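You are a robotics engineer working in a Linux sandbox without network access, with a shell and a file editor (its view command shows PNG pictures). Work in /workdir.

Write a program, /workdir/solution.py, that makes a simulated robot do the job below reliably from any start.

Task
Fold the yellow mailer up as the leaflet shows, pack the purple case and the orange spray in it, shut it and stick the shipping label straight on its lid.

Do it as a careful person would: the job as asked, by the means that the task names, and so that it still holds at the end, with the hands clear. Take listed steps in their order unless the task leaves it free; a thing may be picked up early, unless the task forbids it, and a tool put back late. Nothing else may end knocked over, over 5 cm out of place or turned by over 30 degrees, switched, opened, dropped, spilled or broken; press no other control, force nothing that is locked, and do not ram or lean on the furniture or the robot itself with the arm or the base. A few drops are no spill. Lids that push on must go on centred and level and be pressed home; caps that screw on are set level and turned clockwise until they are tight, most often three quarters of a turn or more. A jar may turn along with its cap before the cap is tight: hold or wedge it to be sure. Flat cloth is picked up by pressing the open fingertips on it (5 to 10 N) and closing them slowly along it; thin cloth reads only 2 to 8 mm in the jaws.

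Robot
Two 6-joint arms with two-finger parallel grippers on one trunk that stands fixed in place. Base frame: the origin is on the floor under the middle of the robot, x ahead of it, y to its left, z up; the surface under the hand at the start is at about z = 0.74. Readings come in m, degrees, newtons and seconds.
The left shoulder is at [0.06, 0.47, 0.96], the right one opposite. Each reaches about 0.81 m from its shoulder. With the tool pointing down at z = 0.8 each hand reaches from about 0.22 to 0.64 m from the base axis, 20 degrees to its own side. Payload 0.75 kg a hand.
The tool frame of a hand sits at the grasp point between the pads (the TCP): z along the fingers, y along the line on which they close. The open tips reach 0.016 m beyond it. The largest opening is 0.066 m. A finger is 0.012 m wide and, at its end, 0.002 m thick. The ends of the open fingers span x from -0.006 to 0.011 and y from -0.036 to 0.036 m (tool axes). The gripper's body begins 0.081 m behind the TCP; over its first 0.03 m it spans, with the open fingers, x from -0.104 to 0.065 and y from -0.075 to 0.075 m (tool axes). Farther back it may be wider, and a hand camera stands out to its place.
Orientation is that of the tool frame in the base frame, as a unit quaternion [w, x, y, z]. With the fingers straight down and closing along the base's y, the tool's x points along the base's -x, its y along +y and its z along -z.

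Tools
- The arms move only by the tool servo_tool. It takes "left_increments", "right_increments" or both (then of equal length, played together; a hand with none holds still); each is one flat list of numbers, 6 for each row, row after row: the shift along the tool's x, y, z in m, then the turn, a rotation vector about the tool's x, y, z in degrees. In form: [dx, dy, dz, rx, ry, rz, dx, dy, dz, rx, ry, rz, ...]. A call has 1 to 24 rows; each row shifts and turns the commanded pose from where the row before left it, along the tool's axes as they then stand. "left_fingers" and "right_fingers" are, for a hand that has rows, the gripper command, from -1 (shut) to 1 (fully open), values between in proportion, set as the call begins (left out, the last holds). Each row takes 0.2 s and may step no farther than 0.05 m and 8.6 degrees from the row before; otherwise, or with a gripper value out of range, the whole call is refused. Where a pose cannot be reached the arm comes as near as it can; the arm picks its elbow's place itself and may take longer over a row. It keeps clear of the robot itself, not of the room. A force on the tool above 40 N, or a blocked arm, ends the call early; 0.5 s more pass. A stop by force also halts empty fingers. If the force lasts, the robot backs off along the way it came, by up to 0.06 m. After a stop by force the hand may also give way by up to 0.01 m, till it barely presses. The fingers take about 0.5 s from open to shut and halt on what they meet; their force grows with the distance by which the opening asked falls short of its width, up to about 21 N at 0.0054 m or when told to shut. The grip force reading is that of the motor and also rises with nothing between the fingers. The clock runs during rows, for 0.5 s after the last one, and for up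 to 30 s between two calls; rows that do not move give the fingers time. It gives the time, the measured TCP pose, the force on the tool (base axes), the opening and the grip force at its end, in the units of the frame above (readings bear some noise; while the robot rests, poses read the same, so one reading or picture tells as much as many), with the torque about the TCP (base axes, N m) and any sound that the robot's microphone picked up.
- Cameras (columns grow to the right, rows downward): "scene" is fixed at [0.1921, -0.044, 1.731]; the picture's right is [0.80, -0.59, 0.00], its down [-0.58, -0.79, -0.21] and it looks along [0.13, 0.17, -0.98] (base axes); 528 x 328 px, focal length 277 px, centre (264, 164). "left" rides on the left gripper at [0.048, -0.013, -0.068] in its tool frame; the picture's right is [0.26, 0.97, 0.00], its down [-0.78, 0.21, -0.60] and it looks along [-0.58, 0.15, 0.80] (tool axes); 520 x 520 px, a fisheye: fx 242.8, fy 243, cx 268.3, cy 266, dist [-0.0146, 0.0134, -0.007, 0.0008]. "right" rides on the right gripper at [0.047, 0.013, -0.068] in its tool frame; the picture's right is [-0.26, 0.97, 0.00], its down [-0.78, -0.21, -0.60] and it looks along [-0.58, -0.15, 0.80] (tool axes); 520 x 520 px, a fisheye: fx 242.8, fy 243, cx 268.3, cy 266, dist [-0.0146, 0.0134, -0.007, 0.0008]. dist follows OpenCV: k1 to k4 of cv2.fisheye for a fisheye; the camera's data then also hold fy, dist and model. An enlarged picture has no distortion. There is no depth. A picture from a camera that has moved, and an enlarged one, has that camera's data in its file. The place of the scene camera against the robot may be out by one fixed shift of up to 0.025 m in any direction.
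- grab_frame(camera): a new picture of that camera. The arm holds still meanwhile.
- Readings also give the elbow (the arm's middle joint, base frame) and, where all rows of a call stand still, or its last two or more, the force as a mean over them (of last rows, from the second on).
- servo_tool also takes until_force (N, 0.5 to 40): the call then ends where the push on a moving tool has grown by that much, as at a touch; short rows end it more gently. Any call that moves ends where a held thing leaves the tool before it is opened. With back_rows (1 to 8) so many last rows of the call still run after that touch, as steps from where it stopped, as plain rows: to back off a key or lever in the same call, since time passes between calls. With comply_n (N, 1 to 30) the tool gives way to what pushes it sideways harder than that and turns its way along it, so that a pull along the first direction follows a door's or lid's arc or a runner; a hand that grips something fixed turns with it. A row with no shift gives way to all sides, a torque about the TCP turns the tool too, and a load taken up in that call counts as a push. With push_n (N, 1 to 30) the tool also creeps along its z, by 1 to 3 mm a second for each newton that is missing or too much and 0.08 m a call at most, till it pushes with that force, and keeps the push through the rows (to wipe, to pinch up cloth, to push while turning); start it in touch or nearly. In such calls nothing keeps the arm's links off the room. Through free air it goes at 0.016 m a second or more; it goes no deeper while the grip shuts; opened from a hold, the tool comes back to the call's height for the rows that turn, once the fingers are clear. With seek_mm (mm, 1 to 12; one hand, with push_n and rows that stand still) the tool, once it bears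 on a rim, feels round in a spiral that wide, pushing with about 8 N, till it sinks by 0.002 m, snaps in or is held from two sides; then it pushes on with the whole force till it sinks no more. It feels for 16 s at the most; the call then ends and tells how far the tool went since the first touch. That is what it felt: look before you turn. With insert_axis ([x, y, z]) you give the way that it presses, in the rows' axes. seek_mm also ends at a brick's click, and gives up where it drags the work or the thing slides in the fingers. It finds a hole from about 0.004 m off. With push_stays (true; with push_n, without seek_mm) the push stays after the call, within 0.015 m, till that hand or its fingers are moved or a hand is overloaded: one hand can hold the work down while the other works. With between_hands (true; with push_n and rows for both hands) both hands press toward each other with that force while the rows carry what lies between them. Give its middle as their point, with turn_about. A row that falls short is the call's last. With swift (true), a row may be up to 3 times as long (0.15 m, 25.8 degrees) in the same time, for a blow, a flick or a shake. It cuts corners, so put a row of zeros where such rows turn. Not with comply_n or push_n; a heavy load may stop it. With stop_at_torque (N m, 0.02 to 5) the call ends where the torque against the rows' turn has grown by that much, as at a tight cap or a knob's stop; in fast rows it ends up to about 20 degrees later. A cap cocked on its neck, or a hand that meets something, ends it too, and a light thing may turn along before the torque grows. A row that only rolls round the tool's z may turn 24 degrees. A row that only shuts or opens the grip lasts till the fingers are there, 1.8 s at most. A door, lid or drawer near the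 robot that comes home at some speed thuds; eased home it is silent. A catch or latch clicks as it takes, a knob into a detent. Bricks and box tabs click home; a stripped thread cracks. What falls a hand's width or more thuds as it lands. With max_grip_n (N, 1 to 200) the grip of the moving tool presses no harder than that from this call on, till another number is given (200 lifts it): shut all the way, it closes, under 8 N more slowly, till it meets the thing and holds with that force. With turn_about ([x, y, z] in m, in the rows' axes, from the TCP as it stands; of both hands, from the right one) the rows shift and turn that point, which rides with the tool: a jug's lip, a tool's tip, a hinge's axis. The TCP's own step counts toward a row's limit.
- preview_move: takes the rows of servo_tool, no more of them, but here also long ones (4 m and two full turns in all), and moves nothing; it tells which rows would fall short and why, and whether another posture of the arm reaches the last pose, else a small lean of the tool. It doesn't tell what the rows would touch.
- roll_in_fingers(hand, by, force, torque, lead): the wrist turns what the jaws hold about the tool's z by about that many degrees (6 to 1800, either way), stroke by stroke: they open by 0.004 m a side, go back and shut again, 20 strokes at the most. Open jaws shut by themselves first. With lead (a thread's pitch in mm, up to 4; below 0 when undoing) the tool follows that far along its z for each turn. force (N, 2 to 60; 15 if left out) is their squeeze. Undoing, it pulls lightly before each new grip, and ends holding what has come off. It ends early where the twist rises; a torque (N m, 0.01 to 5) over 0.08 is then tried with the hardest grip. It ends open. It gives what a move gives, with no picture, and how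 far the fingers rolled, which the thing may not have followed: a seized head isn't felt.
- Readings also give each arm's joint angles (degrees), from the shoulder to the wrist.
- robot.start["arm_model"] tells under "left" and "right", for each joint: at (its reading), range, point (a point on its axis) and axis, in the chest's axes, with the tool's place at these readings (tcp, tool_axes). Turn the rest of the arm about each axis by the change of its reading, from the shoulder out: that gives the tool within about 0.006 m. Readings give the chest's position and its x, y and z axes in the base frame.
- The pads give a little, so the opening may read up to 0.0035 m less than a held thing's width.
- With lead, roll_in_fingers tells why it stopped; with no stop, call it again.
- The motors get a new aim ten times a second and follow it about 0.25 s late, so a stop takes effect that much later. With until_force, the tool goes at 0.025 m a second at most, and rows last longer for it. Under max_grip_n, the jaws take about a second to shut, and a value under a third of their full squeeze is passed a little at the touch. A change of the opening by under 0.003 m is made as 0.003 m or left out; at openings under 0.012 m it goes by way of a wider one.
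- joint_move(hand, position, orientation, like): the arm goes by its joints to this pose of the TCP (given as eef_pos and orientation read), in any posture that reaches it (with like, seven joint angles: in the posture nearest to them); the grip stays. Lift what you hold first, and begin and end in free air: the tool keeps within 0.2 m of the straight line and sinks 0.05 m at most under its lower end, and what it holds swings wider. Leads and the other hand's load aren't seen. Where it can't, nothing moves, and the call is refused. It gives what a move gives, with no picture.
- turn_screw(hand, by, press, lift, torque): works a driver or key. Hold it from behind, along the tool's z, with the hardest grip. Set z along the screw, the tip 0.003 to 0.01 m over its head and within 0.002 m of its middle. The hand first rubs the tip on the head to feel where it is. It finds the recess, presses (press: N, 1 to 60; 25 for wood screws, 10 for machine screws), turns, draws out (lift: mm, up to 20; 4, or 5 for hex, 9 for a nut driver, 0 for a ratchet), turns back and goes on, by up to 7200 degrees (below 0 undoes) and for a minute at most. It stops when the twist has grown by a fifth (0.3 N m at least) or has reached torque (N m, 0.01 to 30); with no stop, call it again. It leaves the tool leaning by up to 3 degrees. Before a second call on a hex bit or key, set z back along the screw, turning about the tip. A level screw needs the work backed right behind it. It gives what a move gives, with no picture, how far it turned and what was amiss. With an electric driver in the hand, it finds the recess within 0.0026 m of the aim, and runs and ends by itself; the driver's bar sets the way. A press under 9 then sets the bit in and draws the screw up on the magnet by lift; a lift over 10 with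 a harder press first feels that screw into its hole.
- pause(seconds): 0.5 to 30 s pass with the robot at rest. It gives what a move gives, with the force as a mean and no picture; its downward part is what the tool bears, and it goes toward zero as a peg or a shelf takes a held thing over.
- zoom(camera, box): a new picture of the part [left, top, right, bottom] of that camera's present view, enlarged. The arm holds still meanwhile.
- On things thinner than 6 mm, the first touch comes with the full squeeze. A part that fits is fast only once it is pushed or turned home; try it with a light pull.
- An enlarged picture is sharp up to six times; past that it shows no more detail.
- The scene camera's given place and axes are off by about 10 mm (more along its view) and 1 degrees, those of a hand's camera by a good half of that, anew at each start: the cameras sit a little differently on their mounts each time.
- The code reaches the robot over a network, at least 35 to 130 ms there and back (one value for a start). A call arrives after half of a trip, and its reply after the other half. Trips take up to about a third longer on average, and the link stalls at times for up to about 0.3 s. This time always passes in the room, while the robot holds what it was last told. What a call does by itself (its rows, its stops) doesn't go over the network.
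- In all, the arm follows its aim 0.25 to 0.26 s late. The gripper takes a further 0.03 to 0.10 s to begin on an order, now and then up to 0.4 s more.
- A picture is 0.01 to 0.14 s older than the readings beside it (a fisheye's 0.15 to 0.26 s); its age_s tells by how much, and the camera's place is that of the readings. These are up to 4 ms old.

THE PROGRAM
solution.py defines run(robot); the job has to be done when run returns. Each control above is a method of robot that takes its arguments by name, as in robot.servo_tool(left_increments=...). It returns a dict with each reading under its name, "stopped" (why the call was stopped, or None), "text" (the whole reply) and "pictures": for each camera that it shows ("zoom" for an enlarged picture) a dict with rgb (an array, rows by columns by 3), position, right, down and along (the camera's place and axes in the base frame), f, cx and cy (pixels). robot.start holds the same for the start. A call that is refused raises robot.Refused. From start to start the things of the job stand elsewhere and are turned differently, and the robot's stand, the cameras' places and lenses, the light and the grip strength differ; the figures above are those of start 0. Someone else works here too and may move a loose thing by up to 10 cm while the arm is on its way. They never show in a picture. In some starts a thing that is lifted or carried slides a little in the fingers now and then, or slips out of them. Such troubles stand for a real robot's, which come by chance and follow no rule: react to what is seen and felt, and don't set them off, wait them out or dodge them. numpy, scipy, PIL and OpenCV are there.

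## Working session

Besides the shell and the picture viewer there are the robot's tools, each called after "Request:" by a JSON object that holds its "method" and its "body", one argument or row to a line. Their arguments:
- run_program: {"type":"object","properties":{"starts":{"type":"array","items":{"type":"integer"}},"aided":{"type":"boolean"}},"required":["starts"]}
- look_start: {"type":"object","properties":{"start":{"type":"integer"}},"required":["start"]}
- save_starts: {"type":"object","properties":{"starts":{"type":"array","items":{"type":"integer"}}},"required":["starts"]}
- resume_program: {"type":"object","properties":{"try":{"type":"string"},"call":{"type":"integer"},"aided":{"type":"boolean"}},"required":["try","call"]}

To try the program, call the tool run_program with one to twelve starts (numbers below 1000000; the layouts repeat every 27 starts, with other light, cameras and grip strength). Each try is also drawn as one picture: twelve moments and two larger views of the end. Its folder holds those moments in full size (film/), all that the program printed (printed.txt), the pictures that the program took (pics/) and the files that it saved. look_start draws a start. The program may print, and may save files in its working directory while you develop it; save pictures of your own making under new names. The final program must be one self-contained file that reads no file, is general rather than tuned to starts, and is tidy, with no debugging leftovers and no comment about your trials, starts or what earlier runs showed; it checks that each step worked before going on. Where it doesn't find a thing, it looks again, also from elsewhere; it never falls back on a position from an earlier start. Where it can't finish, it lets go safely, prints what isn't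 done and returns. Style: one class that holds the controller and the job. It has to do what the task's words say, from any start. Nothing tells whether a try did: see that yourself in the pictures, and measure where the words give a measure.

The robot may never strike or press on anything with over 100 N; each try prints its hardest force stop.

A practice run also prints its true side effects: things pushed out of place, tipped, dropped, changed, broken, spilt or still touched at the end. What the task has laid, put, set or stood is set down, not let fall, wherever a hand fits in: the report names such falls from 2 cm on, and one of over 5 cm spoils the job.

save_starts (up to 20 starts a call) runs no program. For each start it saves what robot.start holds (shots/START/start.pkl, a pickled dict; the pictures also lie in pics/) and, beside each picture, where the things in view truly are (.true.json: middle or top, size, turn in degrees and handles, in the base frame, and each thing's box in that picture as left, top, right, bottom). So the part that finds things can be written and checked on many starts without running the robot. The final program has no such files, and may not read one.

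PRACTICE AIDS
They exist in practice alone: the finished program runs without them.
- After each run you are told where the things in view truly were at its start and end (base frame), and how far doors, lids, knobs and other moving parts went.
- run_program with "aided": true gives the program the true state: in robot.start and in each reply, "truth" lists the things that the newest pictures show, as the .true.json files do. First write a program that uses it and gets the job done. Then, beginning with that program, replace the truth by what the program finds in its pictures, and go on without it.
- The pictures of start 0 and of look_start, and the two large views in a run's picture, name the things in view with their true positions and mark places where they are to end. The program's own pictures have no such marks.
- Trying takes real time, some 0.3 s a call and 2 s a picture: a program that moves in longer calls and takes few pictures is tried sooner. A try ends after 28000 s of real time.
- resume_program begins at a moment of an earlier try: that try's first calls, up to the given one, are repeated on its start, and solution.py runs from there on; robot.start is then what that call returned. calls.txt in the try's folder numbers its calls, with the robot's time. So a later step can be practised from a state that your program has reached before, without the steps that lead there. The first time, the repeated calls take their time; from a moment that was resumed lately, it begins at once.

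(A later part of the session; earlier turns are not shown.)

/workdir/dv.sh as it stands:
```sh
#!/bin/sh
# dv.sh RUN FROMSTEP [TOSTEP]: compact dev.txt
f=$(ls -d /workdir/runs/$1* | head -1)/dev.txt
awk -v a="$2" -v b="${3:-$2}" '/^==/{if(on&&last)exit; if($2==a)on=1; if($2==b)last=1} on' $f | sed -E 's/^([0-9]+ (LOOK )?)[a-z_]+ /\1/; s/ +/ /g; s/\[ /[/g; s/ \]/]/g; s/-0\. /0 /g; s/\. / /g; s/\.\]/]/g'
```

```bash
cd /workdir && cat src/4_fold.py
```

```text
    # ------------------------------------------------------------------ getting ready

    def park(self, side):
        """Raise a hand to its own side of the mailer, from where its camera watches it."""
        self.travel(side, self.at((0, side * 200, 190), aim(-side * 85, 65)))

    def calibrate(self):
        """Learn the errors of arms and cameras from pictures of the flat blank."""
        self.overview = self.make_view(SCENE, self.robot.start["pictures"]["scene"])
        self.belief[PLACE] = 320, 110, 0
        guess, doubt, taken = self.belief.copy(), self.doubt, []
        for side in (RIGHT, LEFT):
            for x, y, z, heading, dip, roll in SURVEY[side]:
                self.travel(side, (np.array([x, y, MAT + z]), aim(heading, dip, roll)))
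                self.wait(.5)
                self.views = [self.photograph(side)]
                if self.update({}, still=True):
                    taken += self.views
            if sum(view["camera"] == side for view in taken) < 5:
                raise RuntimeError(f"the {NAME[side]} hand's camera did not find the blank")
        for side in HANDS:
            self.park(side)
        found, self.belief, self.views = self.belief, guess, taken
        self.belief, self.doubt, _ = self.refine(found, doubt, FINE)
        self.mat_end = self.find_mat_end(taken)
        self.views = [self.photograph(SCENE)]
        self.update({}, still=True)

    def find_mat_end(self, views):
        """The x at which the mat ends behind the blank."""
        ends = []
        for view in views:
            grid, pixels = self.plan_view(view, self.place[:2] + [300, 0], MAT, 200)
            green, bright = self.sample(view["green"], pixels), self.sample(view["hsv"][2], pixels) > 110
            end = green[:-8] & green[3:-5] & ~green[4:-4] & (bright & ~green & ~self.sample(view["yellow"], pixels))[8:]
            ends += list(grid[4:-4, :, 0][end])
        if len(ends) < 100:
            raise RuntimeError("the far edge of the mat was not seen")
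        return np.median(ends) - .5

    # ------------------------------------------------------------------ front and back walls

    def slide_out(self):
        """Push the blank by its wings until the tuck flap overhangs the mat."""
        axes = {LEFT: aim(-60, 75), RIGHT: aim(70, 52)}
        goal = self.mat_end - 271

        def tips(x, z, y=122):
            return [[self.at((x, side * y, z), axes[side], edge=9)] for side in HANDS]

        for _ in range(3):
            for side, (pose,) in zip(HANDS, tips(138, 60)):
                self.travel(side, pose, opening=0)
            self.move_both(*tips(138, 8), step=10, free=True)
            self.move_both(*tips(138, -4), step=4)
            self.belief[PLACE] = goal, self.place[1], 0
            self.move_both(*tips(155, -4), step=6)
            self.move_both(*tips(149, 40, 124), step=10)
            self.look()
            if self.place[0] > goal - 5:
                return
        raise RuntimeError("the blank did not slide to the mat's edge")

    def under_tuck(self, angle, radius, crease, roll, dip=0, heading=-90, y=52, pad=33):
        """Left fingertip under the tuck flap while all behind a crease is raised by an angle."""
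        return self.at((crease + radius * cos(angle), y, 1.5 + radius * sin(angle)),
                       ry(-roll) @ aim(heading, dip, -90), pad)

    def scoop_tuck(self):
        """Get the lower left finger under the overhanging tuck flap and lift it."""
        at, scoop, x = self.at, aim(-52, 42, -90), self.mat_end + 15 - self.place[0]
        self.travel(LEFT, at((x, 100, 50), scoop, 33), opening=66)
        self.move(LEFT, at((x, 90, 8), scoop, 33), step=15, free=True)
        self.move(LEFT, at((x, 85, -5), scoop, 33), at((x, 59, -5), scoop, 33), step=5)
        self.move(LEFT, at((x, 58, 8), scoop, 33), self.under_tuck(8, 338, -59, 8, 36, -60, 56),
                  self.under_tuck(20, 326, -59, 20, 22, -72), step=8)

    def draw_out(self):
        """Draw the blank by its tuck flap away from the trunk."""
        for opening in (66, 40, 16, 0):
            self.move(LEFT, self.under_tuck(22, 330, -59, 24, 2, y=56, pad=opening / 2), opening=opening)
        self.belief[:2] += np.array([1, .25]) * (350 - self.place[0])
        self.move(LEFT, self.under_tuck(22, 330, -59, 24, 2, y=56, pad=0), step=6)

    def crease_front(self):
        """Hold the front wall down and raise the rest, so that the wall springs up afterwards."""
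        at, holder, cramped = self.at, upright(155, -3, 17), self.place[0] < 325

        def raised(angle):
            return self.under_tuck(angle, 322, -59, angle + 5, max(0, 40 - angle), max(-90, -50 - angle))

        self.move(RIGHT, at((100, -122, 110), aim(70, 60)))
        self.travel(RIGHT, at((-20, -70, 110), holder))
        if cramped:
            self.scoop_tuck()
            self.draw_out()
        self.move(RIGHT, at((-98, -55, 70), holder), at((-98, -55, 22), holder), free=True)
        self.move(RIGHT, at((-98, -55, -7), holder), step=4)
        if cramped:
            for opening in (20, 44, 66):
                self.move(LEFT, self.under_tuck(22, 330, -59, 24, 2, y=56, pad=opening / 2), opening=opening)
        else:
            self.scoop_tuck()
        self.move(LEFT, *map(raised, np.linspace(30, 80, 8)))
        self.wait(6)
        self.move(LEFT, *map(raised, (70, 60, 50, 40)))
        self.move(RIGHT, at((-100, -55, 40), holder), at((-100, -70, 110), holder))
        self.move(LEFT, raised(30), raised(20), self.under_tuck(13, 322, -59, 18, 30, -70, 56))

    def crease_back(self):
        """Hold the floor down and raise the lid, so that the back wall stays half up."""
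        at, holder = self.at, upright(155, 5, 17)
        self.move(RIGHT, at((-38, -55, 75), holder), at((-38, -55, 15), holder), step=15, free=True)
        self.move(RIGHT, at((-38, -55, -7), holder), step=5)
        self.look({"front": 38, "back": 15, "lid": 8})
        self.move(LEFT, *[self.under_tuck(b, 205, 59, min(b, 85), max(0, 45 - b)) for b in np.linspace(27, 108, 10)])
        self.move(LEFT, *[self.under_tuck(b, 205, 59, b) for b in (85, 70, 55)], self.under_tuck(45, 205, 59, 45, pad=0))
        self.move_both([self.under_tuck(45, 205, 59, 45, y=160, pad=0), self.under_tuck(60, 230, 59, 45, y=170, pad=0)],
                       [at((-38, -60, 70), holder)])
        self.look({"front": 38, "back": 43, "lid": 0})
        if min(self.fold("front") + 20, self.fold("back")) < 32:
            raise RuntimeError("the front and back walls did not take their creases")

    def square_up(self):
        """Push the back wall's foot with two fingertips: straight, and clear of the trunk."""
        at, axes = self.at, upright(180, 15)
        self.travel(RIGHT, at((-27, -135, 70), aim(82, 47)), opening=50)
        self.travel(LEFT, at((0, 150, 170), axes))
        self.move(LEFT, at((10, 0, 100), axes), at((25, 0, 30), axes), free=True)
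        self.move(LEFT, at((35, 0, 6), axes, edge=9), step=8, free=True)
        self.belief[PLACE] = max(385, self.place[0] + 4), self.place[1], 0
        self.move(LEFT, at((61, 0, 6), axes, edge=9), step=8)
        self.move(LEFT, at((30, 0, 30), axes), at((10, 60, 150), axes))
        self.look({"front": self.fold("front"), "back": self.fold("back")})

    def hold_flap(self, x, y, opening):
        """Press two right fingertips on the right flap, and see where that has left the blank."""
        holder = aim(83, 47)
        self.move(RIGHT, self.at((x, y, 25), holder), opening=opening, free=True)
        self.move(RIGHT, self.at((x, y, 7), holder), self.at((x - 4, y - 8, -12), holder), step=6)
        self.look()

    def raise_front(self):
        """Fold the front wall far past upright with a finger pad, and hold it there till it has set."""
        at, high = self.at, upright(77, 15)

        def pad(angle, gap=0):
            if angle < 110:
                under = np.interp(angle, [20, 75], [28, 12])
                x, z = -63 - 63.2 * cos(angle) - gap + under * sin(20), 1.5 + 63.2 * sin(angle) - under * cos(20)
            else:
                x, z = -59 - 51 * cos(angle) - 2.5 * sin(angle), 1.5 + 51 * sin(angle) - 2.5 * cos(angle)
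            return at((x, -30, z), upright(77, 20), 33)

        self.travel(LEFT, at((-110, 40, 130), high, 33), opening=66, roll=-160)
        self.hold_flap(27, -122, 40)
        for limit in (169, 174, 179):
            first = self.fold("front")
            self.move(LEFT, at((-128, -35, 75), high, 33), pad(first - 8, 3), step=10, free=True)
            self.move(LEFT, *map(pad, np.arange(first - 6, 140, 6)), step=10)
            self.move(LEFT, *map(pad, np.linspace(142, limit, 8)))
            self.wait(16)
            self.move(LEFT, *map(pad, (150, 140, 125, 110, 95, 85, 78)), at((-95, -35, 110), high, 33))
            self.look({"front": 96, "back": self.fold("back"), (LEFT, "front ear"): -33, (RIGHT, "front ear"): -33})
            if self.fold("front") > 93:
                return self.back_off(RIGHT, 0, 40)
        raise RuntimeError("the front wall does not stay up")

    def raise_back(self):
        """Fold the back wall over by the lid, then by the wall itself, stopping short of the front wall."""
        at = self.at

        def push(angle, gap=0, y=None):
            radius, heading, dip, offset, across = (np.interp(angle, [40, 65, 85, 110, 125, 140], values) for values in (
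                [192, 188, 170, 130, 100, 54], [-82, -108, -122, -122, -118, -108], [8, 4, 8, 28, 44, 66],
                [15, 8, 5, 4.5, 4.5, 4.5], [56, 52, 46, 35, 25, 15]))
            return behind(angle, radius, offset + gap, y or across, aim(heading, dip, np.interp(angle, [65, 105], [-50, -90])))

        def release(angle):
            heading, dip, y, radius = (np.interp(angle, [90, 120, 145], values) for values in (
                [-128, -120, -108], [22, 40, 66], [56, 35, 15], [80, 70, 54]))
            return behind(angle, radius, 4.5, y, aim(heading, dip, -90))

        def behind(angle, radius, offset, y, axes):
            return at((59 + radius * cos(angle) + offset * sin(angle), y, 1.5 + radius * sin(angle) - offset * cos(angle)), axes)

        self.travel(LEFT, at((0, 150, 190), upright(-90)), opening=0)
        self.hold_flap(-27, -133, 50)
        for limit in (156, 160, 164):
            first = self.fold("back") - 3
            self.travel(LEFT, push(first, 15, 190))
            self.move(LEFT, push(first - 2, 20, 110), push(first - 2, 15), step=12, free=True)
            self.move(LEFT, *map(push, np.arange(first, 140, 5)))
            self.move(LEFT, *map(push, np.linspace(142, limit, 6)))
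            self.wait(16)
            self.move(LEFT, *map(release, np.linspace(150, 95, 7)), release(76), at((115, 110, 120), aim(-120, 25, -70)),
                      at((105, 170, 170), aim(-100, 20, -40)))
            self.look({"front": self.fold("front"), "back": 86, "lid": 0, (LEFT, "back ear"): -10, (RIGHT, "back ear"): -10})
            if self.fold("back") > 81:
                return
        raise RuntimeError("the back wall does not stay up")

    def right_ear(self, wall, angle, above=0):
        """Right fingers from the side on a wall's ear, that wall standing at an angle."""
        sign = 1 if wall == "back" else -1
        spot = self.on((RIGHT, wall + " ear"), sign * (94 + above), -113, {wall: angle, (RIGHT, wall + " ear"): 0})
        return self.at(spot, ry(sign * (90 - angle)) @ aim(88, 42))

    def hold_wall(self, wall, angle=93):
        """Pinch a wall's right ear and bring the wall upright by it."""
        first = self.fold(wall)
        self.move(RIGHT, self.at((0, -160, 115), aim(85, 45)), self.right_ear(wall, first, 45),
                  self.right_ear(wall, first), opening=60, free=True)
        self.grip(RIGHT, 0)
        if not self.holds_card(RIGHT):
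            raise RuntimeError(f"the {wall} wall's ear is not in the fingers")
        self.move(RIGHT, *[self.right_ear(wall, a) for a in np.linspace(first, angle, 4)])
        self.belief[[FOLD[wall], FOLD[RIGHT, wall + " ear"]]] = angle, 0

    def leave_wall(self):
        self.grip(RIGHT, 30)
        self.back_off(RIGHT, 20, 40)
        self.move(RIGHT, self.at((0, -160, 115), aim(85, 45)), free=True)

    def lean_lid(self):
        """Bend the lid back by its tuck flap, out of the way of all that follows."""
        def pinch(lid, y=50):
            folds = {"back": 93, "lid": lid, "tuck": 0}
            return self.at(self.on("tuck", 264, y, folds), ry(-93 - lid) @ aim(-90, 0, -90))

        self.back_off(RIGHT, 0, 50)
        self.hold_wall("back")
        for limit in (-58, -68, -78):
            first = self.fold("lid")
            self.travel(LEFT, pinch(first, 150), opening=60)
            self.move(LEFT, pinch(first), free=True)
            self.grip(LEFT, 0)
            self.move(LEFT, *map(pinch, np.linspace(first, limit, 9)))
            self.wait(4)
            self.move(LEFT, *map(pinch, np.linspace(limit, -28, 5)))
            self.grip(LEFT, 44)
            self.move(LEFT, pinch(-28, 150))
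            self.travel(LEFT, self.at((40, 200, 130), aim(-95, 45)))
            self.look({"back": 92, "lid": -26, "tuck": 0})
            if self.fold("lid") < -20:
                self.leave_wall()
                self.look({"back": 84, (RIGHT, "back ear"): -8})
                return
        raise RuntimeError("the lid does not lean back")

    # ------------------------------------------------------------------ ears

    def turn_ear(self, wall):
        """Pinch a left ear from above and turn it far round its crease; its wall is still loose."""
        ear = LEFT, wall + " ear"
        sign, dips, roll = (1, (54, 75), 0) if wall == "back" else (-1, (80, 90), 180)

        def pinch(angle, short=0):
            folds = {wall: np.interp(angle - first, [0, 50], [self.fold(wall), 93]), ear: angle}
            axes = ry(sign * (90 - folds[wall])) @ aim(sign * angle - 90, np.interp(angle, [10, 48], dips), roll)
            tip, axes = self.at(self.on(ear, sign * 92, 121, folds), axes)
            return tip - short * axes[:, 2], axes

        for _ in range(3):
            first = self.fold(ear)
            self.travel(LEFT, pinch(first, 90), opening=32)
            self.move(LEFT, pinch(first), step=15, free=True)
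            self.grip(LEFT, 0)
            if self.holds_card(LEFT):
                self.move(LEFT, *map(pinch, np.linspace(first, 140, 24)))
                self.wait(12)
                self.move(LEFT, *map(pinch, np.linspace(132, 87, 7)))
            folded = self.holds_card(LEFT)
            self.grip(LEFT, 24)
            self.back_off(LEFT, 85)
            self.move(LEFT, (self.at((-20, 190, 150), LEVEL)[0], self.aimed(LEFT)[1]))
            self.travel(LEFT, self.at((-12, 190, 130), aim(-90, 55)), opening=30)
            self.look({wall: self.fold(wall), ear: 85 if folded else first})
            if folded:
                return
        raise RuntimeError(f"the left {wall} ear was not folded")

    def fold_left_ears(self):
        self.hold_flap(-10, -130, 50)
        for wall in ("front", "back"):
            self.turn_ear(wall)

    def sweep_ear(self, sign):
        """Sweep a right ear (-1 front, 1 back) round its crease with a fingertip; its wall is locked."""
        def tip(inward, outward, swing, dip=53, height=16):
            roll = 45 if sign < 0 else np.interp(outward, [-14, 31], [50, 0])
            return self.at((sign * (59 - inward), -85 - outward, height), aim(90 - sign * swing, dip, roll))

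        swing = -15 if sign > 0 else 5
        self.move(RIGHT, tip(-34, 60, swing, 55, 70), tip(-32, 38, swing, 55), opening=0, step=18, free=True)
        self.move(RIGHT, tip(-18, 40, swing, 55), tip(12, 42, -8, 55), tip(28, 31, -5), tip(34, 8, 8),
                  tip(33, -14, 18), tip(29, -30, 24), step=8)
        self.wait(8)
        self.move(RIGHT, tip(34, 0, 15), tip(34, 25, 5), tip(40, 65, 0, 52, 55), step=12)
        self.move(RIGHT, self.at((0, -170, 100), aim(90, 52, 10)), free=True)

    def fold_right_ears(self):
        """Fold both right ears in while the left hand presses the locked left wall down."""
        tip, axes = self.aimed(LEFT)
        self.move(LEFT, (tip - [0, 0, 11], axes), step=6)
        self.look({"front": 90, "back": 90, (RIGHT, "front ear"): -9, (RIGHT, "back ear"): -5})
        for sign in (1, -1):
            self.sweep_ear(sign)
        self.move(LEFT, (tip, axes), step=4)
        self.look({(RIGHT, "front ear"): 85, (RIGHT, "back ear"): 85})

    # ------------------------------------------------------------------ side walls

    def crease_left_side(self):
        """Hold the left flap down and roll the tray over it, so that the flap springs up afterwards."""
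        at, holder, front = self.at, aim(-90, 55), min(92, self.fold("front"))
        crease = np.array([0, 88, 1.5])
        spot = self.on((RIGHT, "front ear"), -92, -115, {(RIGHT, "front ear"): 0}) - crease

        def ear(roll, back=0):
            axes = rx(-roll) @ ry(front - 90) @ aim(90, 28 - roll / 2)
            return at(crease + rx(-roll) @ spot - back * axes[:, 2], axes)

        self.move(LEFT, at((-12, 141, 20), holder), opening=30, free=True)
        self.move(LEFT, at((-12, 141, -2), holder), step=5)
        self.move(RIGHT, at((-10, -150, 50), aim(83, 47)), at((-40, -180, 95), aim(85, 40)), ear(0, 45), ear(0),
                  opening=66, free=True)
        self.grip(RIGHT, 0)
        self.move(RIGHT, *map(ear, np.linspace(5, 52, 10)))
        self.wait(6)
        self.move(RIGHT, *map(ear, np.linspace(47, 30, 4)))
        self.move(LEFT, at((-12, 175, 50), holder), at((-12, 250, 100), holder))
        self.move(RIGHT, *map(ear, np.linspace(25, 0, 6)))
        self.grip(RIGHT, 30)
        self.move(RIGHT, ear(0, 45), at((-30, -150, 110), aim(85, 45)), free=True)
        self.look({"front": front, "back": self.fold("back"), (LEFT, "outer"): 23, (RIGHT, "front ear"): -9})

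    @staticmethod
    def side_axes(side, dip):
        """Jaws that straddle a side wall."""
        return ry(-15 if side == RIGHT else 0) @ aim(-side * 90, dip, side * 90)

    def under_flap(self, side, angle, dip, overlap=24, gap=0, lift=0):
        """Shut fingers under the free end of a side flap that stands at an angle."""
        y = 88 + 134 * cos(angle) - overlap * cos(dip) + (13 + gap) * sin(dip)
        z = 1.5 + 134 * sin(angle) - overlap * sin(dip) - (13 + gap) * cos(dip)
        return self.at((-4, side * y, z + lift), self.side_axes(side, dip))

    def bend_over(self, side):
        """Bend the upright flap over the ears, opening the jaws round it."""
        def bend(angle, opening=0):
            radius = np.interp(angle, [0, 90], [38, 42])
            y, z = 86 - radius * sin(angle) + 3 * cos(angle), 66 + radius * cos(angle) + 3 * sin(angle)
            return self.at((-4, side * y, z), self.side_axes(side, np.interp(angle, [0, 50], [62, 70])), side * opening / 2)

        self.move(side, *map(bend, (10, 20, 30, 40)), step=15)
        for opening in (16, 32, 48):
            self.move(side, bend(40, opening), opening=opening)
        self.move(side, *[bend(angle, 48) for angle in (50, 60, 70, 80, 90)], step=15)

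    def straddle(self, side, y, z, dip, pad=0):
        return self.at((-4, side * y, z), self.side_axes(side, dip), side * pad)

    def pinch_side(self, side):
        """Push the inner wall down and pinch it to the outer wall."""
        self.clicks = 0
        self.move(side, *[self.straddle(side, 92, z, dip, -24) for z, dip in ((52, 72), (44, 76), (36, 80), (28, 84))], step=4)
        for opening, *spot in ((33, 73, 23, 87), (21, 79, 18, 91), (0, 82, 14, 92)):
            self.move(side, self.straddle(side, *spot), step=4)
            self.grip(side, opening)
            if opening:
                self.grip(side, opening + 3)
        for name in ("outer", "top", "inner", "front ear", "back ear"):
            self.belief[FOLD[side, name]] = 90

    def rock_side(self, side):
        """Rock the pinched wall till its tabs click home; gives whether they did."""
        for dip in (82, 95) * 4:
            if self.clicks:
                break
            self.move(side, self.straddle(side, 89.5 - self.opening(side) / 2, 14, dip), step=2, swivel=2)
        self.move(side, self.straddle(side, 85, 14, 90), swivel=2)
        return self.clicks > 0

    def close_left_side(self):
        """Raise the left flap, roll it over the ears and lock it; the right hand keeps the back upright."""
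        at, holder, first = self.at, aim(86, 60), self.fold((LEFT, "outer"))
        if first < 16:
            raise RuntimeError("the left flap lies too low to get under it")
        self.move(RIGHT, at((-12, -70, 90), holder), at((-12, -61, 22), holder), opening=16, free=True)
        self.move(RIGHT, at((-12, -61, -4), holder), step=5)
        self.travel(LEFT, at((-4, 245, 75), self.side_axes(LEFT, 40)), opening=0, roll=150)
        self.move(LEFT, self.under_flap(LEFT, first, 38, -4, 2), self.under_flap(LEFT, first, 38, 14, 2), free=True)
        self.move(LEFT, *[self.under_flap(LEFT, a, np.interp(a, [30, 90], [38, 62]), np.interp(a, [25, 45], [14, 24]))
                          for a in np.linspace(first, 92, 9)], step=15)
        self.bend_over(LEFT)
        self.move(RIGHT, at((-12, -70, 90), holder))
        self.hold_wall("back")
        self.pinch_side(LEFT)
        for wall in ("front", "back", "front"):
            if self.rock_side(LEFT):
                return self.leave_wall()
            self.leave_wall()
            self.look({"front": 87, "back": 88})
            self.grip(LEFT, 16)
            self.hold_wall(wall, 98)
            self.grip(LEFT, 0)
        raise RuntimeError("the left side wall did not lock")

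    def close_right_side(self):
        """Lift the tray by its left wall, lower it with the right flap on the right hand, and lock that."""
        tip, axes = self.aimed(LEFT)
        spot, axes_in_mailer = self.in_mailer(tip), rz(-self.place[2]) @ axes
        self.belief[PLACE] = 390, max(90, self.place[1] - 40), 0

        def carried(lift):
            return self.at(spot + [0, 0, lift], axes_in_mailer, edge=0)

        def under(angle, lift=0):
            return self.under_flap(RIGHT, angle, np.interp(angle, [20, 90], [34, 62]), np.interp(angle, [0, 30], [18, 24]), 0, lift)

        self.move(RIGHT, self.at((-20, -200, 170), aim(90, 45, -30)), self.at((-4, -290, 190), aim(90, 40, -50)), free=True)
        self.move(LEFT, (tip + [0, 0, 100], axes), carried(130), free=True)
        self.move(RIGHT, self.under_flap(RIGHT, 0, 34, -20, 6, 130), self.under_flap(RIGHT, 0, 34, 18, 6, 130),
                  step=15, free=True)
        shares = np.linspace(0, 1, 10)[1:]
        self.move_both([carried(130 * (1 - k)) for k in shares], [under(60 * k, 130 * (1 - k)) for k in shares],
                       step=30, swivel=8)
        self.move(RIGHT, *map(under, (68, 76, 84, 92)), step=15)
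        self.bend_over(RIGHT)
        self.pinch_side(RIGHT)
        if not self.rock_side(RIGHT):
            raise RuntimeError("the right side wall did not lock")
        self.grip(RIGHT, 28)
        self.back_off(RIGHT, 90)
        self.move(RIGHT, self.at((-20, -200, 170), aim(90, 60, -50)))
        self.move(LEFT, carried(10))
        self.belief[PLACE] = 390, 90, 0
        self.move(LEFT, carried(10), carried(0), step=10)
        self.grip(LEFT, 28)
        self.back_off(LEFT, 90)
        for side in HANDS:
            self.park(side)
        self.look({"lid": self.fold("lid")})
```

Request:
{"method": "resume_program", "body": {
  "try": "071_start0",
  "call": 95,
  "aided": true
}}

```text
start 0: the program ran to its end; ended at 557 s after 185 calls; force stops 0; side effects: order box right front ear is still touched; order box left side is still touched; order box left inner is still touched; picture: runs/073_start0/film.png
truly, at the start (base frame, m): yellow mailer middle [0.3, 0.076, 0.749], turned -90.0 degrees; purple case middle [0.306, 0.376, 0.759], turned -174.0 degrees; yellow mailer inside top [0.304, 0.076, 0.751], turned -90.0 degrees; orange spray middle [0.539, 0.348, 0.765], turned -96.0 degrees; shipping label middle [0.41, -0.236, 0.823], turned -90.0 degrees; yellow mailer right back ear middle [0.389, -0.035, 0.749], turned to 0.0 degrees (shut 90.0, open 0.0); yellow mailer right outer wall middle [0.3, -0.044, 0.749], turned to 0.0 degrees (shut 90.0, open 0.0); yellow mailer right wall top middle [0.3, -0.079, 0.749], turned to -0.0 degrees (shut 90.0, open 0.0); yellow mailer right inner wall middle [0.3, -0.113, 0.749], turned to -0.0 degrees (shut 90.0, open 0.0); yellow mailer back wall middle [0.391, 0.076, 0.749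], turned to -0.0 degrees (shut 90.0, open 0.0); packing board middle [0.392, 0.076, 0.744], turned -90.0 degrees; yellow mailer right lid wing middle [0.48, -0.024, 0.749], turned to 0.0 degrees (shut 90.0, open 0.0); yellow mailer right front ear middle [0.211, -0.035, 0.749], turned to -0.0 degrees (shut 90.0, open 0.0); yellow mailer lid middle [0.479, 0.076, 0.749], turned to 0.0 degrees (shut 90.0, open 0.0); yellow mailer front wall middle [0.21, 0.076, 0.749], turned to 0.0 degrees (shut 90.0, open 0.0); label feeder middle [0.453, -0.236, 0.785], turned -90.0 degrees
truly, at the end (base frame, m): yellow mailer middle [0.387, 0.081, 0.752], turned -91.0 degrees; purple case middle [0.307, 0.376, 0.759], turned -174.0 degrees; yellow mailer inside top [0.391, 0.081, 0.754], turned -91.0 degrees; orange spray middle [0.54, 0.349, 0.765], turned -96.0 degrees; shipping label middle [0.411, -0.236, 0.823], turned -90.0 degrees; yellow mailer left outer wall middle [0.39, 0.169, 0.785], turned to 90.0 degrees (shut 90.0, open 0.0); yellow mailer left inner wall middle [0.39, 0.163, 0.787], turned to 110.8 degrees (shut 90.0, open 0.0); yellow mailer right front ear middle [0.327, -0.029, 0.784], turned to -1.4 degrees (shut 90.0, open 0.0); yellow mailer left wall top middle [0.391, 0.165, 0.817], turned to 69.2 degrees (shut 90.0, open 0.0); yellow mailer left back ear middle [0.427, 0.165, 0.785], turned to 89.6 degrees (shut 90.0, open 0.0); yellow mailer right outer wall middle [0.385, -0.039, 0.752], turned to 0.7 degrees (shut 90.0, open 0.0); yellow mailer right wall top middle [0.384, -0.074, 0.752], turned to 0.6 degrees (shut 90.0, open 0.0); packing board middle [0.393, 0.076, 0.744], turned -90.0 degrees; yellow mailer right inner wall middle [0.384,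 -0.108, 0.752], turned to 0.0 degrees (shut 90.0, open 0.0); yellow mailer front wall middle [0.33, 0.082, 0.786], turned to 91.4 degrees (shut 90.0, open 0.0); yellow mailer back wall middle [0.451, 0.08, 0.782], turned to 82.8 degrees (shut 90.0, open 0.0)
truly, parts that move: yellow mailer right back ear turns from 90 (shut) to 0 (open) degrees: 0 at the start, -24.3 to 3.1 on the way, -1.1 at the end; yellow mailer right outer wall turns from 90 (shut) to 0 (open) degrees: 0 at the start, -0.1 to 0.7 on the way, 0.7 at the end; yellow mailer right wall top turns from 90 (shut) to 0 (open) degrees: -0 at the start, -0 to 1 on the way, 0.6 at the end; yellow mailer right inner wall turns from 90 (shut) to 0 (open) degrees: -0 at the start, -0 to -0 on the way, 0 at the end; yellow mailer back wall turns from 90 (shut) to 0 (open) degrees: -0 at the start, -0 to 146.5 on the way, 82.8 at the end; yellow mailer right lid wing turns from 90 (shut) to 0 (open) degrees: 0 at the start, -1 to 0 on the way, -0.8 at the end; yellow mailer right front ear turns from 90 (shut) to 0 (open) degrees: -0 at the start, -61.5 to 1.2 on the way, -1.4 at the end; yellow mailer lid turns from 90 (shut) to 0 (open) degrees: 0 at the start, -53 to 5 on the way, -27.3 at the end
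Stopped: the left side wall did not lock. Not done: close left side, fold right ears, close right side
```

```bash
cd /workdir && cat dev.py; sh dv.sh 073 raise_front close_left_side | sed -E 's/ F\[[^]]*\]//g' | cut -c1-260
```

```text
# ======== dev harness (not part of the final program)
import pickle, os, time, re
np.set_printoptions(precision=1,suppress=True,linewidth=200)
SHORT={'front':'F','back':'B','lid':'lid','tuck':'tuck'}; TRUE={'front wall':'front','back wall':'back','lid':'lid','tuck flap':'tuck'}
for _s in HANDS:
    for _k,_v,_t in(('front ear','fe','front ear'),('back ear','be','back ear'),('wing','w','lid wing'),('outer','o','outer wall'),('top','t','wall top'),('inner','i','inner wall')):
        SHORT[_s,_k]=NAME[_s][0].upper()+_v; TRUE[NAME[_s]+' '+_t]=(_s,_k)
class Dev(MailerJob):
    def __init__(s,robot):
        super().__init__(robot); s.n=0; s.log=[]; s.things={t['name']:t for t in robot.start.get('truth',[])}; s.off=None; s.live={}; s.out=open('dev.txt','w'); s.stage=''
    def say(s,*a): print(*a,file=s.out,flush=True)
    def call(s,control,**kw):
        r=super().call(control,**kw); s.n+=1; s.live={t['name']:t for t in r.get('truth',[])}; s.things.update(s.live)
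        if control in('grab_frame','zoom'): s.seen={**getattr(s,'seen',{}),**s.live}
        else: s.seen={}
        s.log.append(dict(n=s.n,stage=s.stage,control=control,r={k:v for k,v in r.items() if k!='pictures'},goal=dict(s.goal),command=dict(s.command)))
        for l in r['text'].split('\n'):
            if 'heard' in l: s.say(s.n,'HEARD',l[-60:])
        if r.get('stopped') or 'out of reach' in r['text']: s.say(s.n,'STOP',r['stopped'],*[l for l in r['text'].split('\n') if 'out of reach' in l])
        return r
    def truth(s,T):
        return {TRUE[n[14:]]:t['now'] for n,t in T.items() if n[14:] in TRUE}
    def tplace(s):
        t=s.things.get('yellow mailer')
        return None if t is None else np.array([*np.array(t['centre'][:2])*1e3,wrap(t['yaw']+90,180)])
    def play(s,tracks,openings,free):
        super().play(tracks,openings,free); o=f'{s.n} {s.stage}'
        for h in tracks:
            o+=f' {NAME[h][0]}{s.in_mailer(s.pose(h)[0]).round().astype(int)} e{(s.pose(h)[0]-s.aimed(h)[0]).round().astype(int)}{"f" if free else ""} F{np.round(s.reading[NAME[h]+"_ft_force"]).astype(int)} op{s.opening(h):.0f}'
        A=s.truth(s.live); old=getattr(s,'shown',{}); ch={k:v for k,v in A.items() if abs(v-old.get(k,0))>1.5}; s.shown={**old,**ch}
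        if s.off is not None: o+=f' M{s.tplace()+s.off-s.place}'+(f' tilt{s.things["yellow mailer"]["tilt"]}' if s.things["yellow mailer"]["tilt"] else '')
        s.say(re.sub(r'\[ +','[',re.sub(' +',' ',o)),*[f'{SHORT[k]}={v:.0f}' for k,v in ch.items()],)
    def photograph(s,camera,points=None):
        v=super().photograph(camera,points); s.log[-1]['view']={k:x for k,x in v.items() if k not in('hsv','yellow','green')}; s.log[-1]['belief']=s.belief.copy(); return v
    def update(s,loose,still=False):
        s.log and s.log[-1].update(prior=(s.belief.copy(),s.doubt.copy(),dict(loose),still,len(s.views)))
        t=time.process_time(); ok=super().update(loose,still); A=s.truth(getattr(s,'seen',{})); P=s.tplace()
        s.log and s.log[-1].update(post=s.belief.copy(),true=(P,A))
        if still and P is not None: s.off=s.place-P
        s.say(s.n,'LOOK',s.stage,f'{s.agreement(s.belief):.2f}' if ok else 'FAIL',f'{time.process_time()-t:.1f}s',s.place,*(['err',s.place-P-(0 if still else s.off)] if P is not None else []),
              *[f'{SHORT[k]}={s.fold(k):.0f}'+(f'/{A[k]:.0f}' if k in A else '') for k in CREASES if k in loose or abs(s.fold(k)-A.get(k,s.fold(k)))>4])
        return ok
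    def steps(s):
        steps=super().steps(); names=[f.__name__ for f in steps]; R=globals().get('RESUME'); first=0
        if R:
            d=pickle.load(open(f'/workdir/runs/{R[0]}/snap_{R[1]}.pkl','rb')); s.__dict__.update(d); first=names.index(R[1])
        last=names.index(globals().get('LAST') or names[-1])
        def wrapped(f):
            def g():
                s.stage=f.__name__; pickle.dump({k:v for k,v in s.__dict__.items() if k not in('robot','log','out')},open(f'snap_{s.stage}.pkl','wb')); s.say('==',s.stage,'from call',s.n)
                try: f()
                except RuntimeError as e: s.say('TROUBLE',s.n,e); raise
            g.__name__=f.__name__; return g
        return [wrapped(f) for f in steps[first:last+1]]
def run(robot):
    j=Dev(robot)
    try: j.work()
    finally: pickle.dump(j.log,open('log.pkl','wb'))
== raise_front from call 95
97 l[-78 36 136] e[0 0 -3]f op65 M[-0.5 -0.3 -0.2]
98 r[26 -118 28] e[-1 2 1]f op40 M[-0.5 -0.3 -0.2]
99 r[28 -120 6] e[4 8 16] op41 M[-0.5 -0.3 -0.2]
102 LOOK 0.72 1.8s [378.3 80.2 0.4] err [0.5 0.2 0.1]
103 l[-79 -34 23] e[2 0 -1]f op65 M[-0.5 -0.2 -0.1]
104 l[3 -35 51] e[-4 -1 1] op66 M[1.5 -0.2 -0.1] F=128
105 l[16 -37 41] e[-5 -3 16] op66 M[4.5 -1.2 -1.1] F=145 Rfe=-14 Lfe=-14
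107 l[-62 -36 117] e[1 3 -2] op65 M[5.5 -1.2 -1.1] Rfe=-33 F=94 Lfe=-33
110 LOOK 0.81 0.3s [383.8 79.3 -0.7] err [-0.1 0.4 -0.1] F=93/94 B=39/39 Lfe=-33/-33 Rfe=-33/-33
111 r[22 -127 30] e[1 -1 0]f op40 M[-0.9 -1.4 0.1]
== raise_back from call 111
112 l[-1 146 190] e[-1 0 0]f op0 M[-0.9 -1.4 0.1]
113 r[-27 -129 29] e[0 1 1]f op50 M[-0.9 -1.4 0.1]
114 r[-28 -130 7] e[3 9 16] op50 M[-0.9 -1.4 0.1]
117 LOOK 0.84 0.4s [383.2 78.4 -0.9] err [0.4 0.5 -0.2]
118 l[237 183 111] e[2 -7 19]f op0 M[-0.4 -0.5 0.2]
119 l[239 59 79] e[1 3 -8]f op0 M[0.6 -0.5 0.2]
121 l[20 19 52] e[2 3 2] op0 M[0.6 -0.5 0.2] B=134
122 l[25 15 37] e[10 1 10] op0 M[0.6 -0.5 0.2] B=142 Rbe=-9 Lbe=-8
124 l[108 169 171] e[1 1 -1] op0 M[-0.4 -0.5 0.2] Rbe=-10 B=86 Lbe=-10
127 LOOK 0.83 0.3s [382.9 78.6 -0.7] err [0 0.7 -0] F=95/94 B=86/86 lid=3 Lbe=-9/-10 Rbe=-10/-10
== lean_lid from call 127
128 r[-29 -139 40] e[1 -1 0]f op50 M[-1 -2.7 0]
129 r[61 -114 36] e[-1 -3 -3]f op60 M[-1 -2.7 0]
130 r[61 -113 36] e[-1 -2 -3] op2 M[3 1.3 -3] Rbe=-1
131 r[58 -110 39] e[1 1 0] op2 M[4 3.3 -3] tilt2 B=91
132 l[41 151 209] e[-1 1 0]f op60 M[4 3.3 -3] tilt2
133 l[40 51 209] e[-1 1 0]f op60 M[4 3.3 -3] tilt2
134 l[42 50 209] e[1 0 0] op2 M[-1 0.3 0] tilt2 Rbe=2
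135 l[173 49 151] e[-2 -1 3] op2 M[0 1.3 -2] tilt1 Rbe=0 tuck=-4 lid=-52
137 l[118 51 196] e[1 1 0] op2 M[1 1.3 -1] tilt2 tuck=-1 lid=-28
138 l[117 50 196] e[0 0 0] op44 M[1 1.3 -1] tilt2
139 l[118 151 199] e[1 1 2] op44 M[1 1.3 -1] tilt2
140 l[41 197 135] e[1 -1 2]f op44 M[1 1.3 -1] tilt3
143 LOOK 0.79 3.3s [384.5 80.9 -1.9] err [0.7 1 -0.2] B=93/91 lid=-27/-28 tuck=-1
144 r[58 -110 44] e[0 2 5] op30 M[-1.7 -1 0.2] Rbe=-4 B=82
145 r[58 -127 92] e[1 0 0]f op30 M[-1.7 -1 -0.8]
146 r[2 -156 118] e[1 1 1]f op30 M[-1.7 -1 -0.8]
149 LOOK 0.90 0.4s [383 80.2 -2.3] err [0.1 0.3 0.3] B=82 Rbe=-2/-4
== fold_left_ears from call 149
150 r[-10 -126 29] e[-1 2 1]f op50 M[-0.1 -0.3 -0.3]
151 r[-11 -126 7] e[3 9 17] op50 M[-0.1 -0.3 -0.3]
154 LOOK 0.85 0.3s [383.4 80.5 -2.3] err [0.5 0.5 0.4]
156 l[-78 132 124] e[1 1 -1]f op32 M[-0.5 -0.5 -0.4]
157 l[-78 119 35] e[0 1 0]f op32 M[-0.5 -0.5 -0.4]
158 l[-79 119 34] e[-1 1 -1] op2 M[-0.5 -0.5 -0.4]
160 l[-31 54 33] e[1 -1 0] op2 M[-0.5 -0.5 0.6] Lfe=138 F=90
162 l[-16 87 34] e[2 0 2] op2 M[0.5 -0.5 0.6] Lfe=86
163 l[-17 88 34] e[1 1 1] op24 M[0.5 -0.5 -0.4] Lfe=83
164 l[-15 88 116] e[-1 1 -1]f op24 M[0.5 -0.5 -0.4]
165 l[-20 189 154] e[0 -1 0] op24 M[0.5 -0.5 -0.4]
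166 l[-10 187 134] e[2 0 2]f op30 M[0.5 -0.5 -0.4]
169 LOOK 0.85 0.4s [383.6 80.8 -2.2] err [-0.3 0.8 0.5] F=92/91 Lfe=85
170 l[87 172 106] e[0 2 -1]f op33 M[0.3 -0.8 -0.5]
171 l[70 118 38] e[1 0 2]f op33 M[0.3 -0.8 -0.5]
172 l[71 117 37] e[2 0 1] op2 M[0.3 -0.8 -0.5] Lbe=-9
174 l[36 59 35] e[-1 -1 1] op2 M[0.3 -0.8 -0.5] Lbe=139 B=92
176 l[24 86 35] e[-1 -1 1] op2 M[0.3 -0.8 0.5] Lbe=88
177 l[25 87 35] e[1 0 1] op24 M[0.3 -0.8 0.5] Lbe=84 B=82
178 l[-3 88 114] e[-2 0 0]f op24 M[0.3 -0.8 0.5]
179 l[-21 189 150] e[-1 0 -4] op24 M[0.3 -0.8 0.5]
180 l[-12 187 130] e[0 0 -2]f op30 M[0.3 -0.8 0.5]
183 LOOK 0.89 0.4s [383.8 80.3 -2.2] err [0 0.4 -0.5] B=82 Lbe=89
== crease_left_side from call 183
184 l[-12 140 22] e[0 1 0]f op30 M[0 -0.4 0.5]
185 l[-9 136 7] e[3 -2 7] op30 M[0 -0.4 -0.5]
186 r[-57 -115 37] e[1 -1 -1]f op66 M[1 -1.4 -0.5]
187 r[-56 -113 35] e[1 1 -2] op2 M[1 -1.4 -0.5] Rfe=-2
188 r[-57 -9 183] e[1 -1 -1] op2 M[1 30.6 -0.5] tilt51 Lt=3 Lo=49 Lfe=87
190 r[-59 -67 135] e[-1 2 1] op2 M[0 8.6 -1.5] tilt30 Rfe=0 Lo=30 Lfe=83
191 l[-14 245 103] e[-2 -2 1] op30 M[-1 8.6 -0.5] tilt30
192 r[-59 -113 42] e[-1 1 4] op2 M[-1 -2.4 -1.5] tilt1 Lt=1 Lo=21 B=80
193 r[-58 -113 40] e[-1 0 3] op30 M[-1 -3.4 -0.5] Rfe=-10
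194 r[-31 -148 114] e[-1 0 1]f op30 M[-1 -3.4 -0.5]
197 LOOK 0.93 0.3s [383.3 77.5 -3] err [0.4 0.5 -0.4] F=91/90 B=80 Lo=22/21 Rfe=-10/-10
== close_left_side from call 197
198 r[-12 -54 24] e[0 4 0]f op16 M[-0.4 -0.5 0.4]
199 r[-11 -53 5] e[1 5 7] op16 M[-0.4 -0.5 0.4]
200 l[-7 244 77] e[1 -1 2]f op0 M[-0.4 -0.5 0.4]
201 l[-6 210 33] e[1 0 1]f op0 M[-0.4 -0.5 0.4]
202 l[-8 87 107] e[0 3 -2] op0 M[-0.4 0.5 0.4] Li=6 Lt=7 F=87 Lo=87 Lfe=89 Lbe=89
203 l[-6 68 97] e[2 5 -1] op0 M[-0.4 0.5 0.4] Li=13 Lt=23 Lo=90 Lbe=91
204 l[-6 72 96] e[2 2 1] op16 M[-0.4 0.5 0.4] Li=11 Lt=27
205 l[-6 79 94] e[2 1 1] op32 M[-0.4 0.5 0.4]
206 l[-6 86 91] e[2 1 1] op48 M[-0.4 0.5 0.4]
207 l[-5 68 63] e[2 2 2] op48 M[-0.4 0.5 0.4] Lt=67 Li=17 Lbe=96
208 r[-9 -68 93] e[2 -1 1] op16 M[-0.4 -0.5 0.4]
209 r[65 -109 39] e[-1 2 0]f op60 M[1.6 -0.5 2.4] Lt=70 Li=15
210 r[65 -109 37] e[-1 1 -2] op2 M[-1.4 -0.5 0.4] Rbe=3
211 r[57 -110 38] e[0 0 -1] op2 M[-1.4 -1.5 -0.6] Lbe=90
212 l[-6 68 32] e[1 0 2] op48 M[-2.4 -0.5 -0.6] Li=30 Lt=99
213 l[-7 73 24] e[0 0 1] op48 M[-2.4 -0.5 -0.6] Li=42
214 l[-7 73 24] e[1 0 1] op33 M[-1.4 0.5 -0.6] tilt1 Li=50 Rbe=1
215 l[-7 73 23] e[1 0 0] op36 M[-1.4 0.5 -0.6] tilt1
216 l[-7 78 19] e[0 -1 1] op37 M[-1.4 0.5 -0.6] tilt1 Li=56
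217 l[-7 78 19] e[1 -1 1] op25 M[-0.4 0.5 -1.6] tilt1 Li=63
218 l[-7 78 19] e[1 -1 1] op25 M[-0.4 0.5 -1.6] tilt1
219 l[-7 79 18] e[1 -4 4] op26 M[-0.4 0.5 -1.6] tilt1
220 l[-7 79 18] e[1 -3 4] op24 M[-0.4 0.5 -1.6] tilt1 Li=66 Lt=96
221 l[-4 82 18] e[3 4 4] op11 M[1.6 -2.5 -1.6] tilt1 Li=108 Lt=70
222 l[-5 84 17] e[2 -1 3] op9 M[0.6 -2.5 -0.6] tilt1 Li=110
223 l[-7 83 17] e[1 -1 3] op9 M[-0.4 -1.5 -0.6] tilt1
224 l[-7 86 15] e[1 1 1] op9 M[-1.4 -0.5 -0.6] tilt1
225 l[-7 84 15] e[0 -1 1] op9 M[-1.4 -0.5 -0.6] tilt1
226 l[-7 85 14] e[0 0 0] op9 M[-0.4 -1.5 -0.6] tilt1
227 l[-8 84 14] e[0 -1 0] op9 M[-1.4 -1.5 -0.6] tilt1
228 l[-7 85 14] e[0 1 0] op9 M[-0.4 -1.5 -0.6] tilt2
229 l[-7 84 14] e[0 -1 0] op9 M[-0.4 -1.5 -0.6] tilt2
230 r[58 -109 45] e[1 1 6] op30 M[0.6 -0.5 0.4] tilt1 Rbe=-1
231 r[55 -127 94] e[0 -1 1]f op30 M[0.6 0.5 0.4] tilt1 B=91
232 r[1 -159 119] e[1 -1 2]f op30 M[0.6 0.5 0.4] tilt1
235 LOOK 0.84 0.3s [384.1 78 -2.8] err [0.3 0 -0.2] F=88/87 B=92/91 Lt=90/68 Li=90/112
236 l[-8 85 13] e[0 1 -1] op16 M[-0.3 4 0.2] Li=100 Lt=73
237 r[-59 -111 40] e[1 0 1]f op60 M[-0.3 4 0.2]
238 r[-58 -111 39] e[2 0 0] op2 M[0.7 4 0.2] Rfe=-3
239 r[-55 -110 40] e[-1 1 2] op3 M[0.7 4 0.2] tilt1 F=91
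240 l[-6 89 14] e[3 5 0] op9 M[2.7 4 0.2] tilt1 Li=111 Rfe=-1 Lt=69
241 l[-6 89 13] e[2 3 -1] op10 M[2.7 4 0.2]
242 l[-6 90 12] e[2 6 -2] op9 M[3.7 4 1.2] tilt1
243 l[-5 89 12] e[2 3 -2] op10 M[3.7 4 1.2] tilt1
244 l[-6 90 12] e[2 6 -2] op9 M[3.7 5 1.2] tilt1 Rfe=-3
245 l[-5 89 12] e[2 4 -2] op10 M[3.7 4 1.2] tilt1
246 l[-6 91 12] e[2 6 -2] op9 M[3.7 5 1.2] tilt1
247 l[-6 89 12] e[2 4 -2] op10 M[3.7 5 1.2] tilt1
248 l[-6 91 11] e[2 6 -3] op9 M[3.7 5 1.2] tilt1
249 l[-6 90 11] e[2 5 -3] op8 M[3.7 5 1.2] tilt1
250 r[-51 -110 40] e[3 1 1] op30 M[2.7 3 1.2] tilt1 Rfe=-10
251 r[-51 -127 92] e[1 -1 0]f op30 M[2.7 3 1.2] tilt1 B=84
252 r[1 -158 117] e[1 0 0]f op30 M[2.7 3 1.2] tilt1
255 LOOK 0.83 0.5s [386.1 80.9 -1.3] err [-0.8 0 0.3] F=84/91 B=84/84 Lt=90/69 Li=90/111 Rfe=-1/-10
256 l[-7 84 11] e[0 2 -3] op16 M[0.8 2 -0.3] Li=101 Lt=72
257 r[61 -110 38] e[-2 0 -1]f op60 M[2.8 2 1.7]
258 r[62 -110 37] e[-2 1 -2] op2 M[-1.2 2 -1.3] Rbe=1
259 r[56 -111 40] e[2 0 2] op3 M[-0.2 2 -1.3] tilt2
260 l[-7 86 13] e[0 4 -1] op8 M[-0.2 0 -0.3] tilt2 Li=111 Lt=69
261 l[-7 86 13] e[0 0 -1] op9 M[-0.2 1 -0.3] tilt2 Rbe=3
262 l[-8 88 13] e[0 3 -1] op9 M[-0.2 1 -0.3] tilt3
263 l[-8 86 12] e[0 1 -2] op10 M[-0.2 1 -0.3] tilt3
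264 l[-7 87 12] e[0 2 -2] op9 M[0.8 1 -0.3] tilt4
265 l[-7 86 12] e[0 1 -2] op10 M[0.8 1 -0.3] tilt4
266 l[-8 87 11] e[0 2 -3] op9 M[0.8 1 -0.3] tilt5
267 l[-9 86 11] e[-1 1 -3] op10 M[-0.2 2 -0.3] tilt5
268 l[-8 87 11] e[0 3 -3] op9 M[0.8 1 -0.3] tilt5
269 l[-8 86 10] e[0 1 -4] op8 M[0.8 1 -0.3] tilt5
270 r[55 -109 47] e[1 1 9] op30 M[0.8 1 -0.3] tilt5 Rbe=-1
271 r[50 -125 92] e[-2 1 0]f op30 M[0.8 1 0.7] tilt5 B=91
272 r[-1 -157 117] e[-2 0 0]f op30 M[0.8 1 0.7] tilt5
275 LOOK 0.68 3.0s [387.6 82.1 -1.2] err [0.8 0.2 -0.5] F=83/91 B=95/91 Lt=90/68 Li=90/112
276 l[-9 86 11] e[0 3 -3] op16 M[-0.8 4.8 0.5] tilt3 Li=102 Lt=72 B=84
277 r[-62 -109 40] e[1 2 1]f op60 M[-0.8 3.8 0.5] tilt3
278 r[-62 -108 40] e[1 2 1] op2 M[0.2 3.8 0.5] tilt2 Rfe=-2 F=85
279 r[-56 -110 40] e[-2 1 2] op3 M[-0.8 2.8 0.5] tilt3 Li=104 F=91
280 l[-8 87 12] e[1 3 -2] op8 M[0.2 1.8 0.5] tilt2 Li=111 Lt=69
TROUBLE 280 the left side wall did not lock
```

```bash
cd /workdir && ls runs/052* runs/054* | head -30; tail -42 runs/052*/printed.txt | cut -c1-250
```

```text
runs/052_start0:
calls.txt
film
film.png
log.pkl
printed.txt
solution.py

runs/054_start0:
calls.txt
film
film.png
log.pkl
pics
printed.txt
solution.py
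128 rock l err[3.4 2.9 6.7] F[ 8 -3  1] op10.6 M [99 18] -2.0 0 Lbe=89.6 Rbe=9.1 lid=-21.9? B=91.2 Lo=89.9 Lt=69.4 Li=108.9 F=87.6 Rfe=-9.0? Lfe=89.6
129 rock l err[ 2.5 -2.4  6.5] F[ 11 -10  -4] op13.5 M [98 19] -2.0 2 Lbe=89.5 Rbe=8.5 lid=-21.9? B=91.2 Lo=89.7 Lt=67.7 Li=107.9 F=87.6 Rfe=-9.0? Lfe=89.5
130 rock l err[2.6 1.3 5. ] F[-8 11  6] op8.6 M [98 19] -2.0 2 Lbe=89.8 Rbe=8.8 lid=-21.9? B=91.2 Lo=90.3 Lt=73.5 Li=106.7 F=87.1 Rfe=-9.0? Lfe=89.9
131 rock l err[ 2.1 -2.2  4.7] F[ 8 -9 -4] op10.6 M [98 19] -2.0 2 Lbe=89.6 Rbe=8.8 lid=-21.9? B=91.2 Lo=89.8 Lt=72.6 Li=106.8 F=87.1 Rfe=-9.0? Lfe=89.5
132 rock l err[1.1 0.7 3.9] F[-9  8  5] op8.6 M [97 20] -2.0 2 Lbe=89.8 Rbe=8.6 lid=-21.9? B=91.2 Lo=90.3 Lt=80.3 Li=100.1 F=87.2 Rfe=-9.0? Lfe=89.9 heard: click, click
133 open l err[0.6 0.3 1.8] F[-8  7  2] op30.4 M [97 20] -2.0 2 Lbe=89.5 Rbe=8.6 lid=-21.9? B=91.2 Lo=89.6 Lt=80.4 Li=98.8 F=88.1 Rfe=-9.0? Lfe=89.5
```

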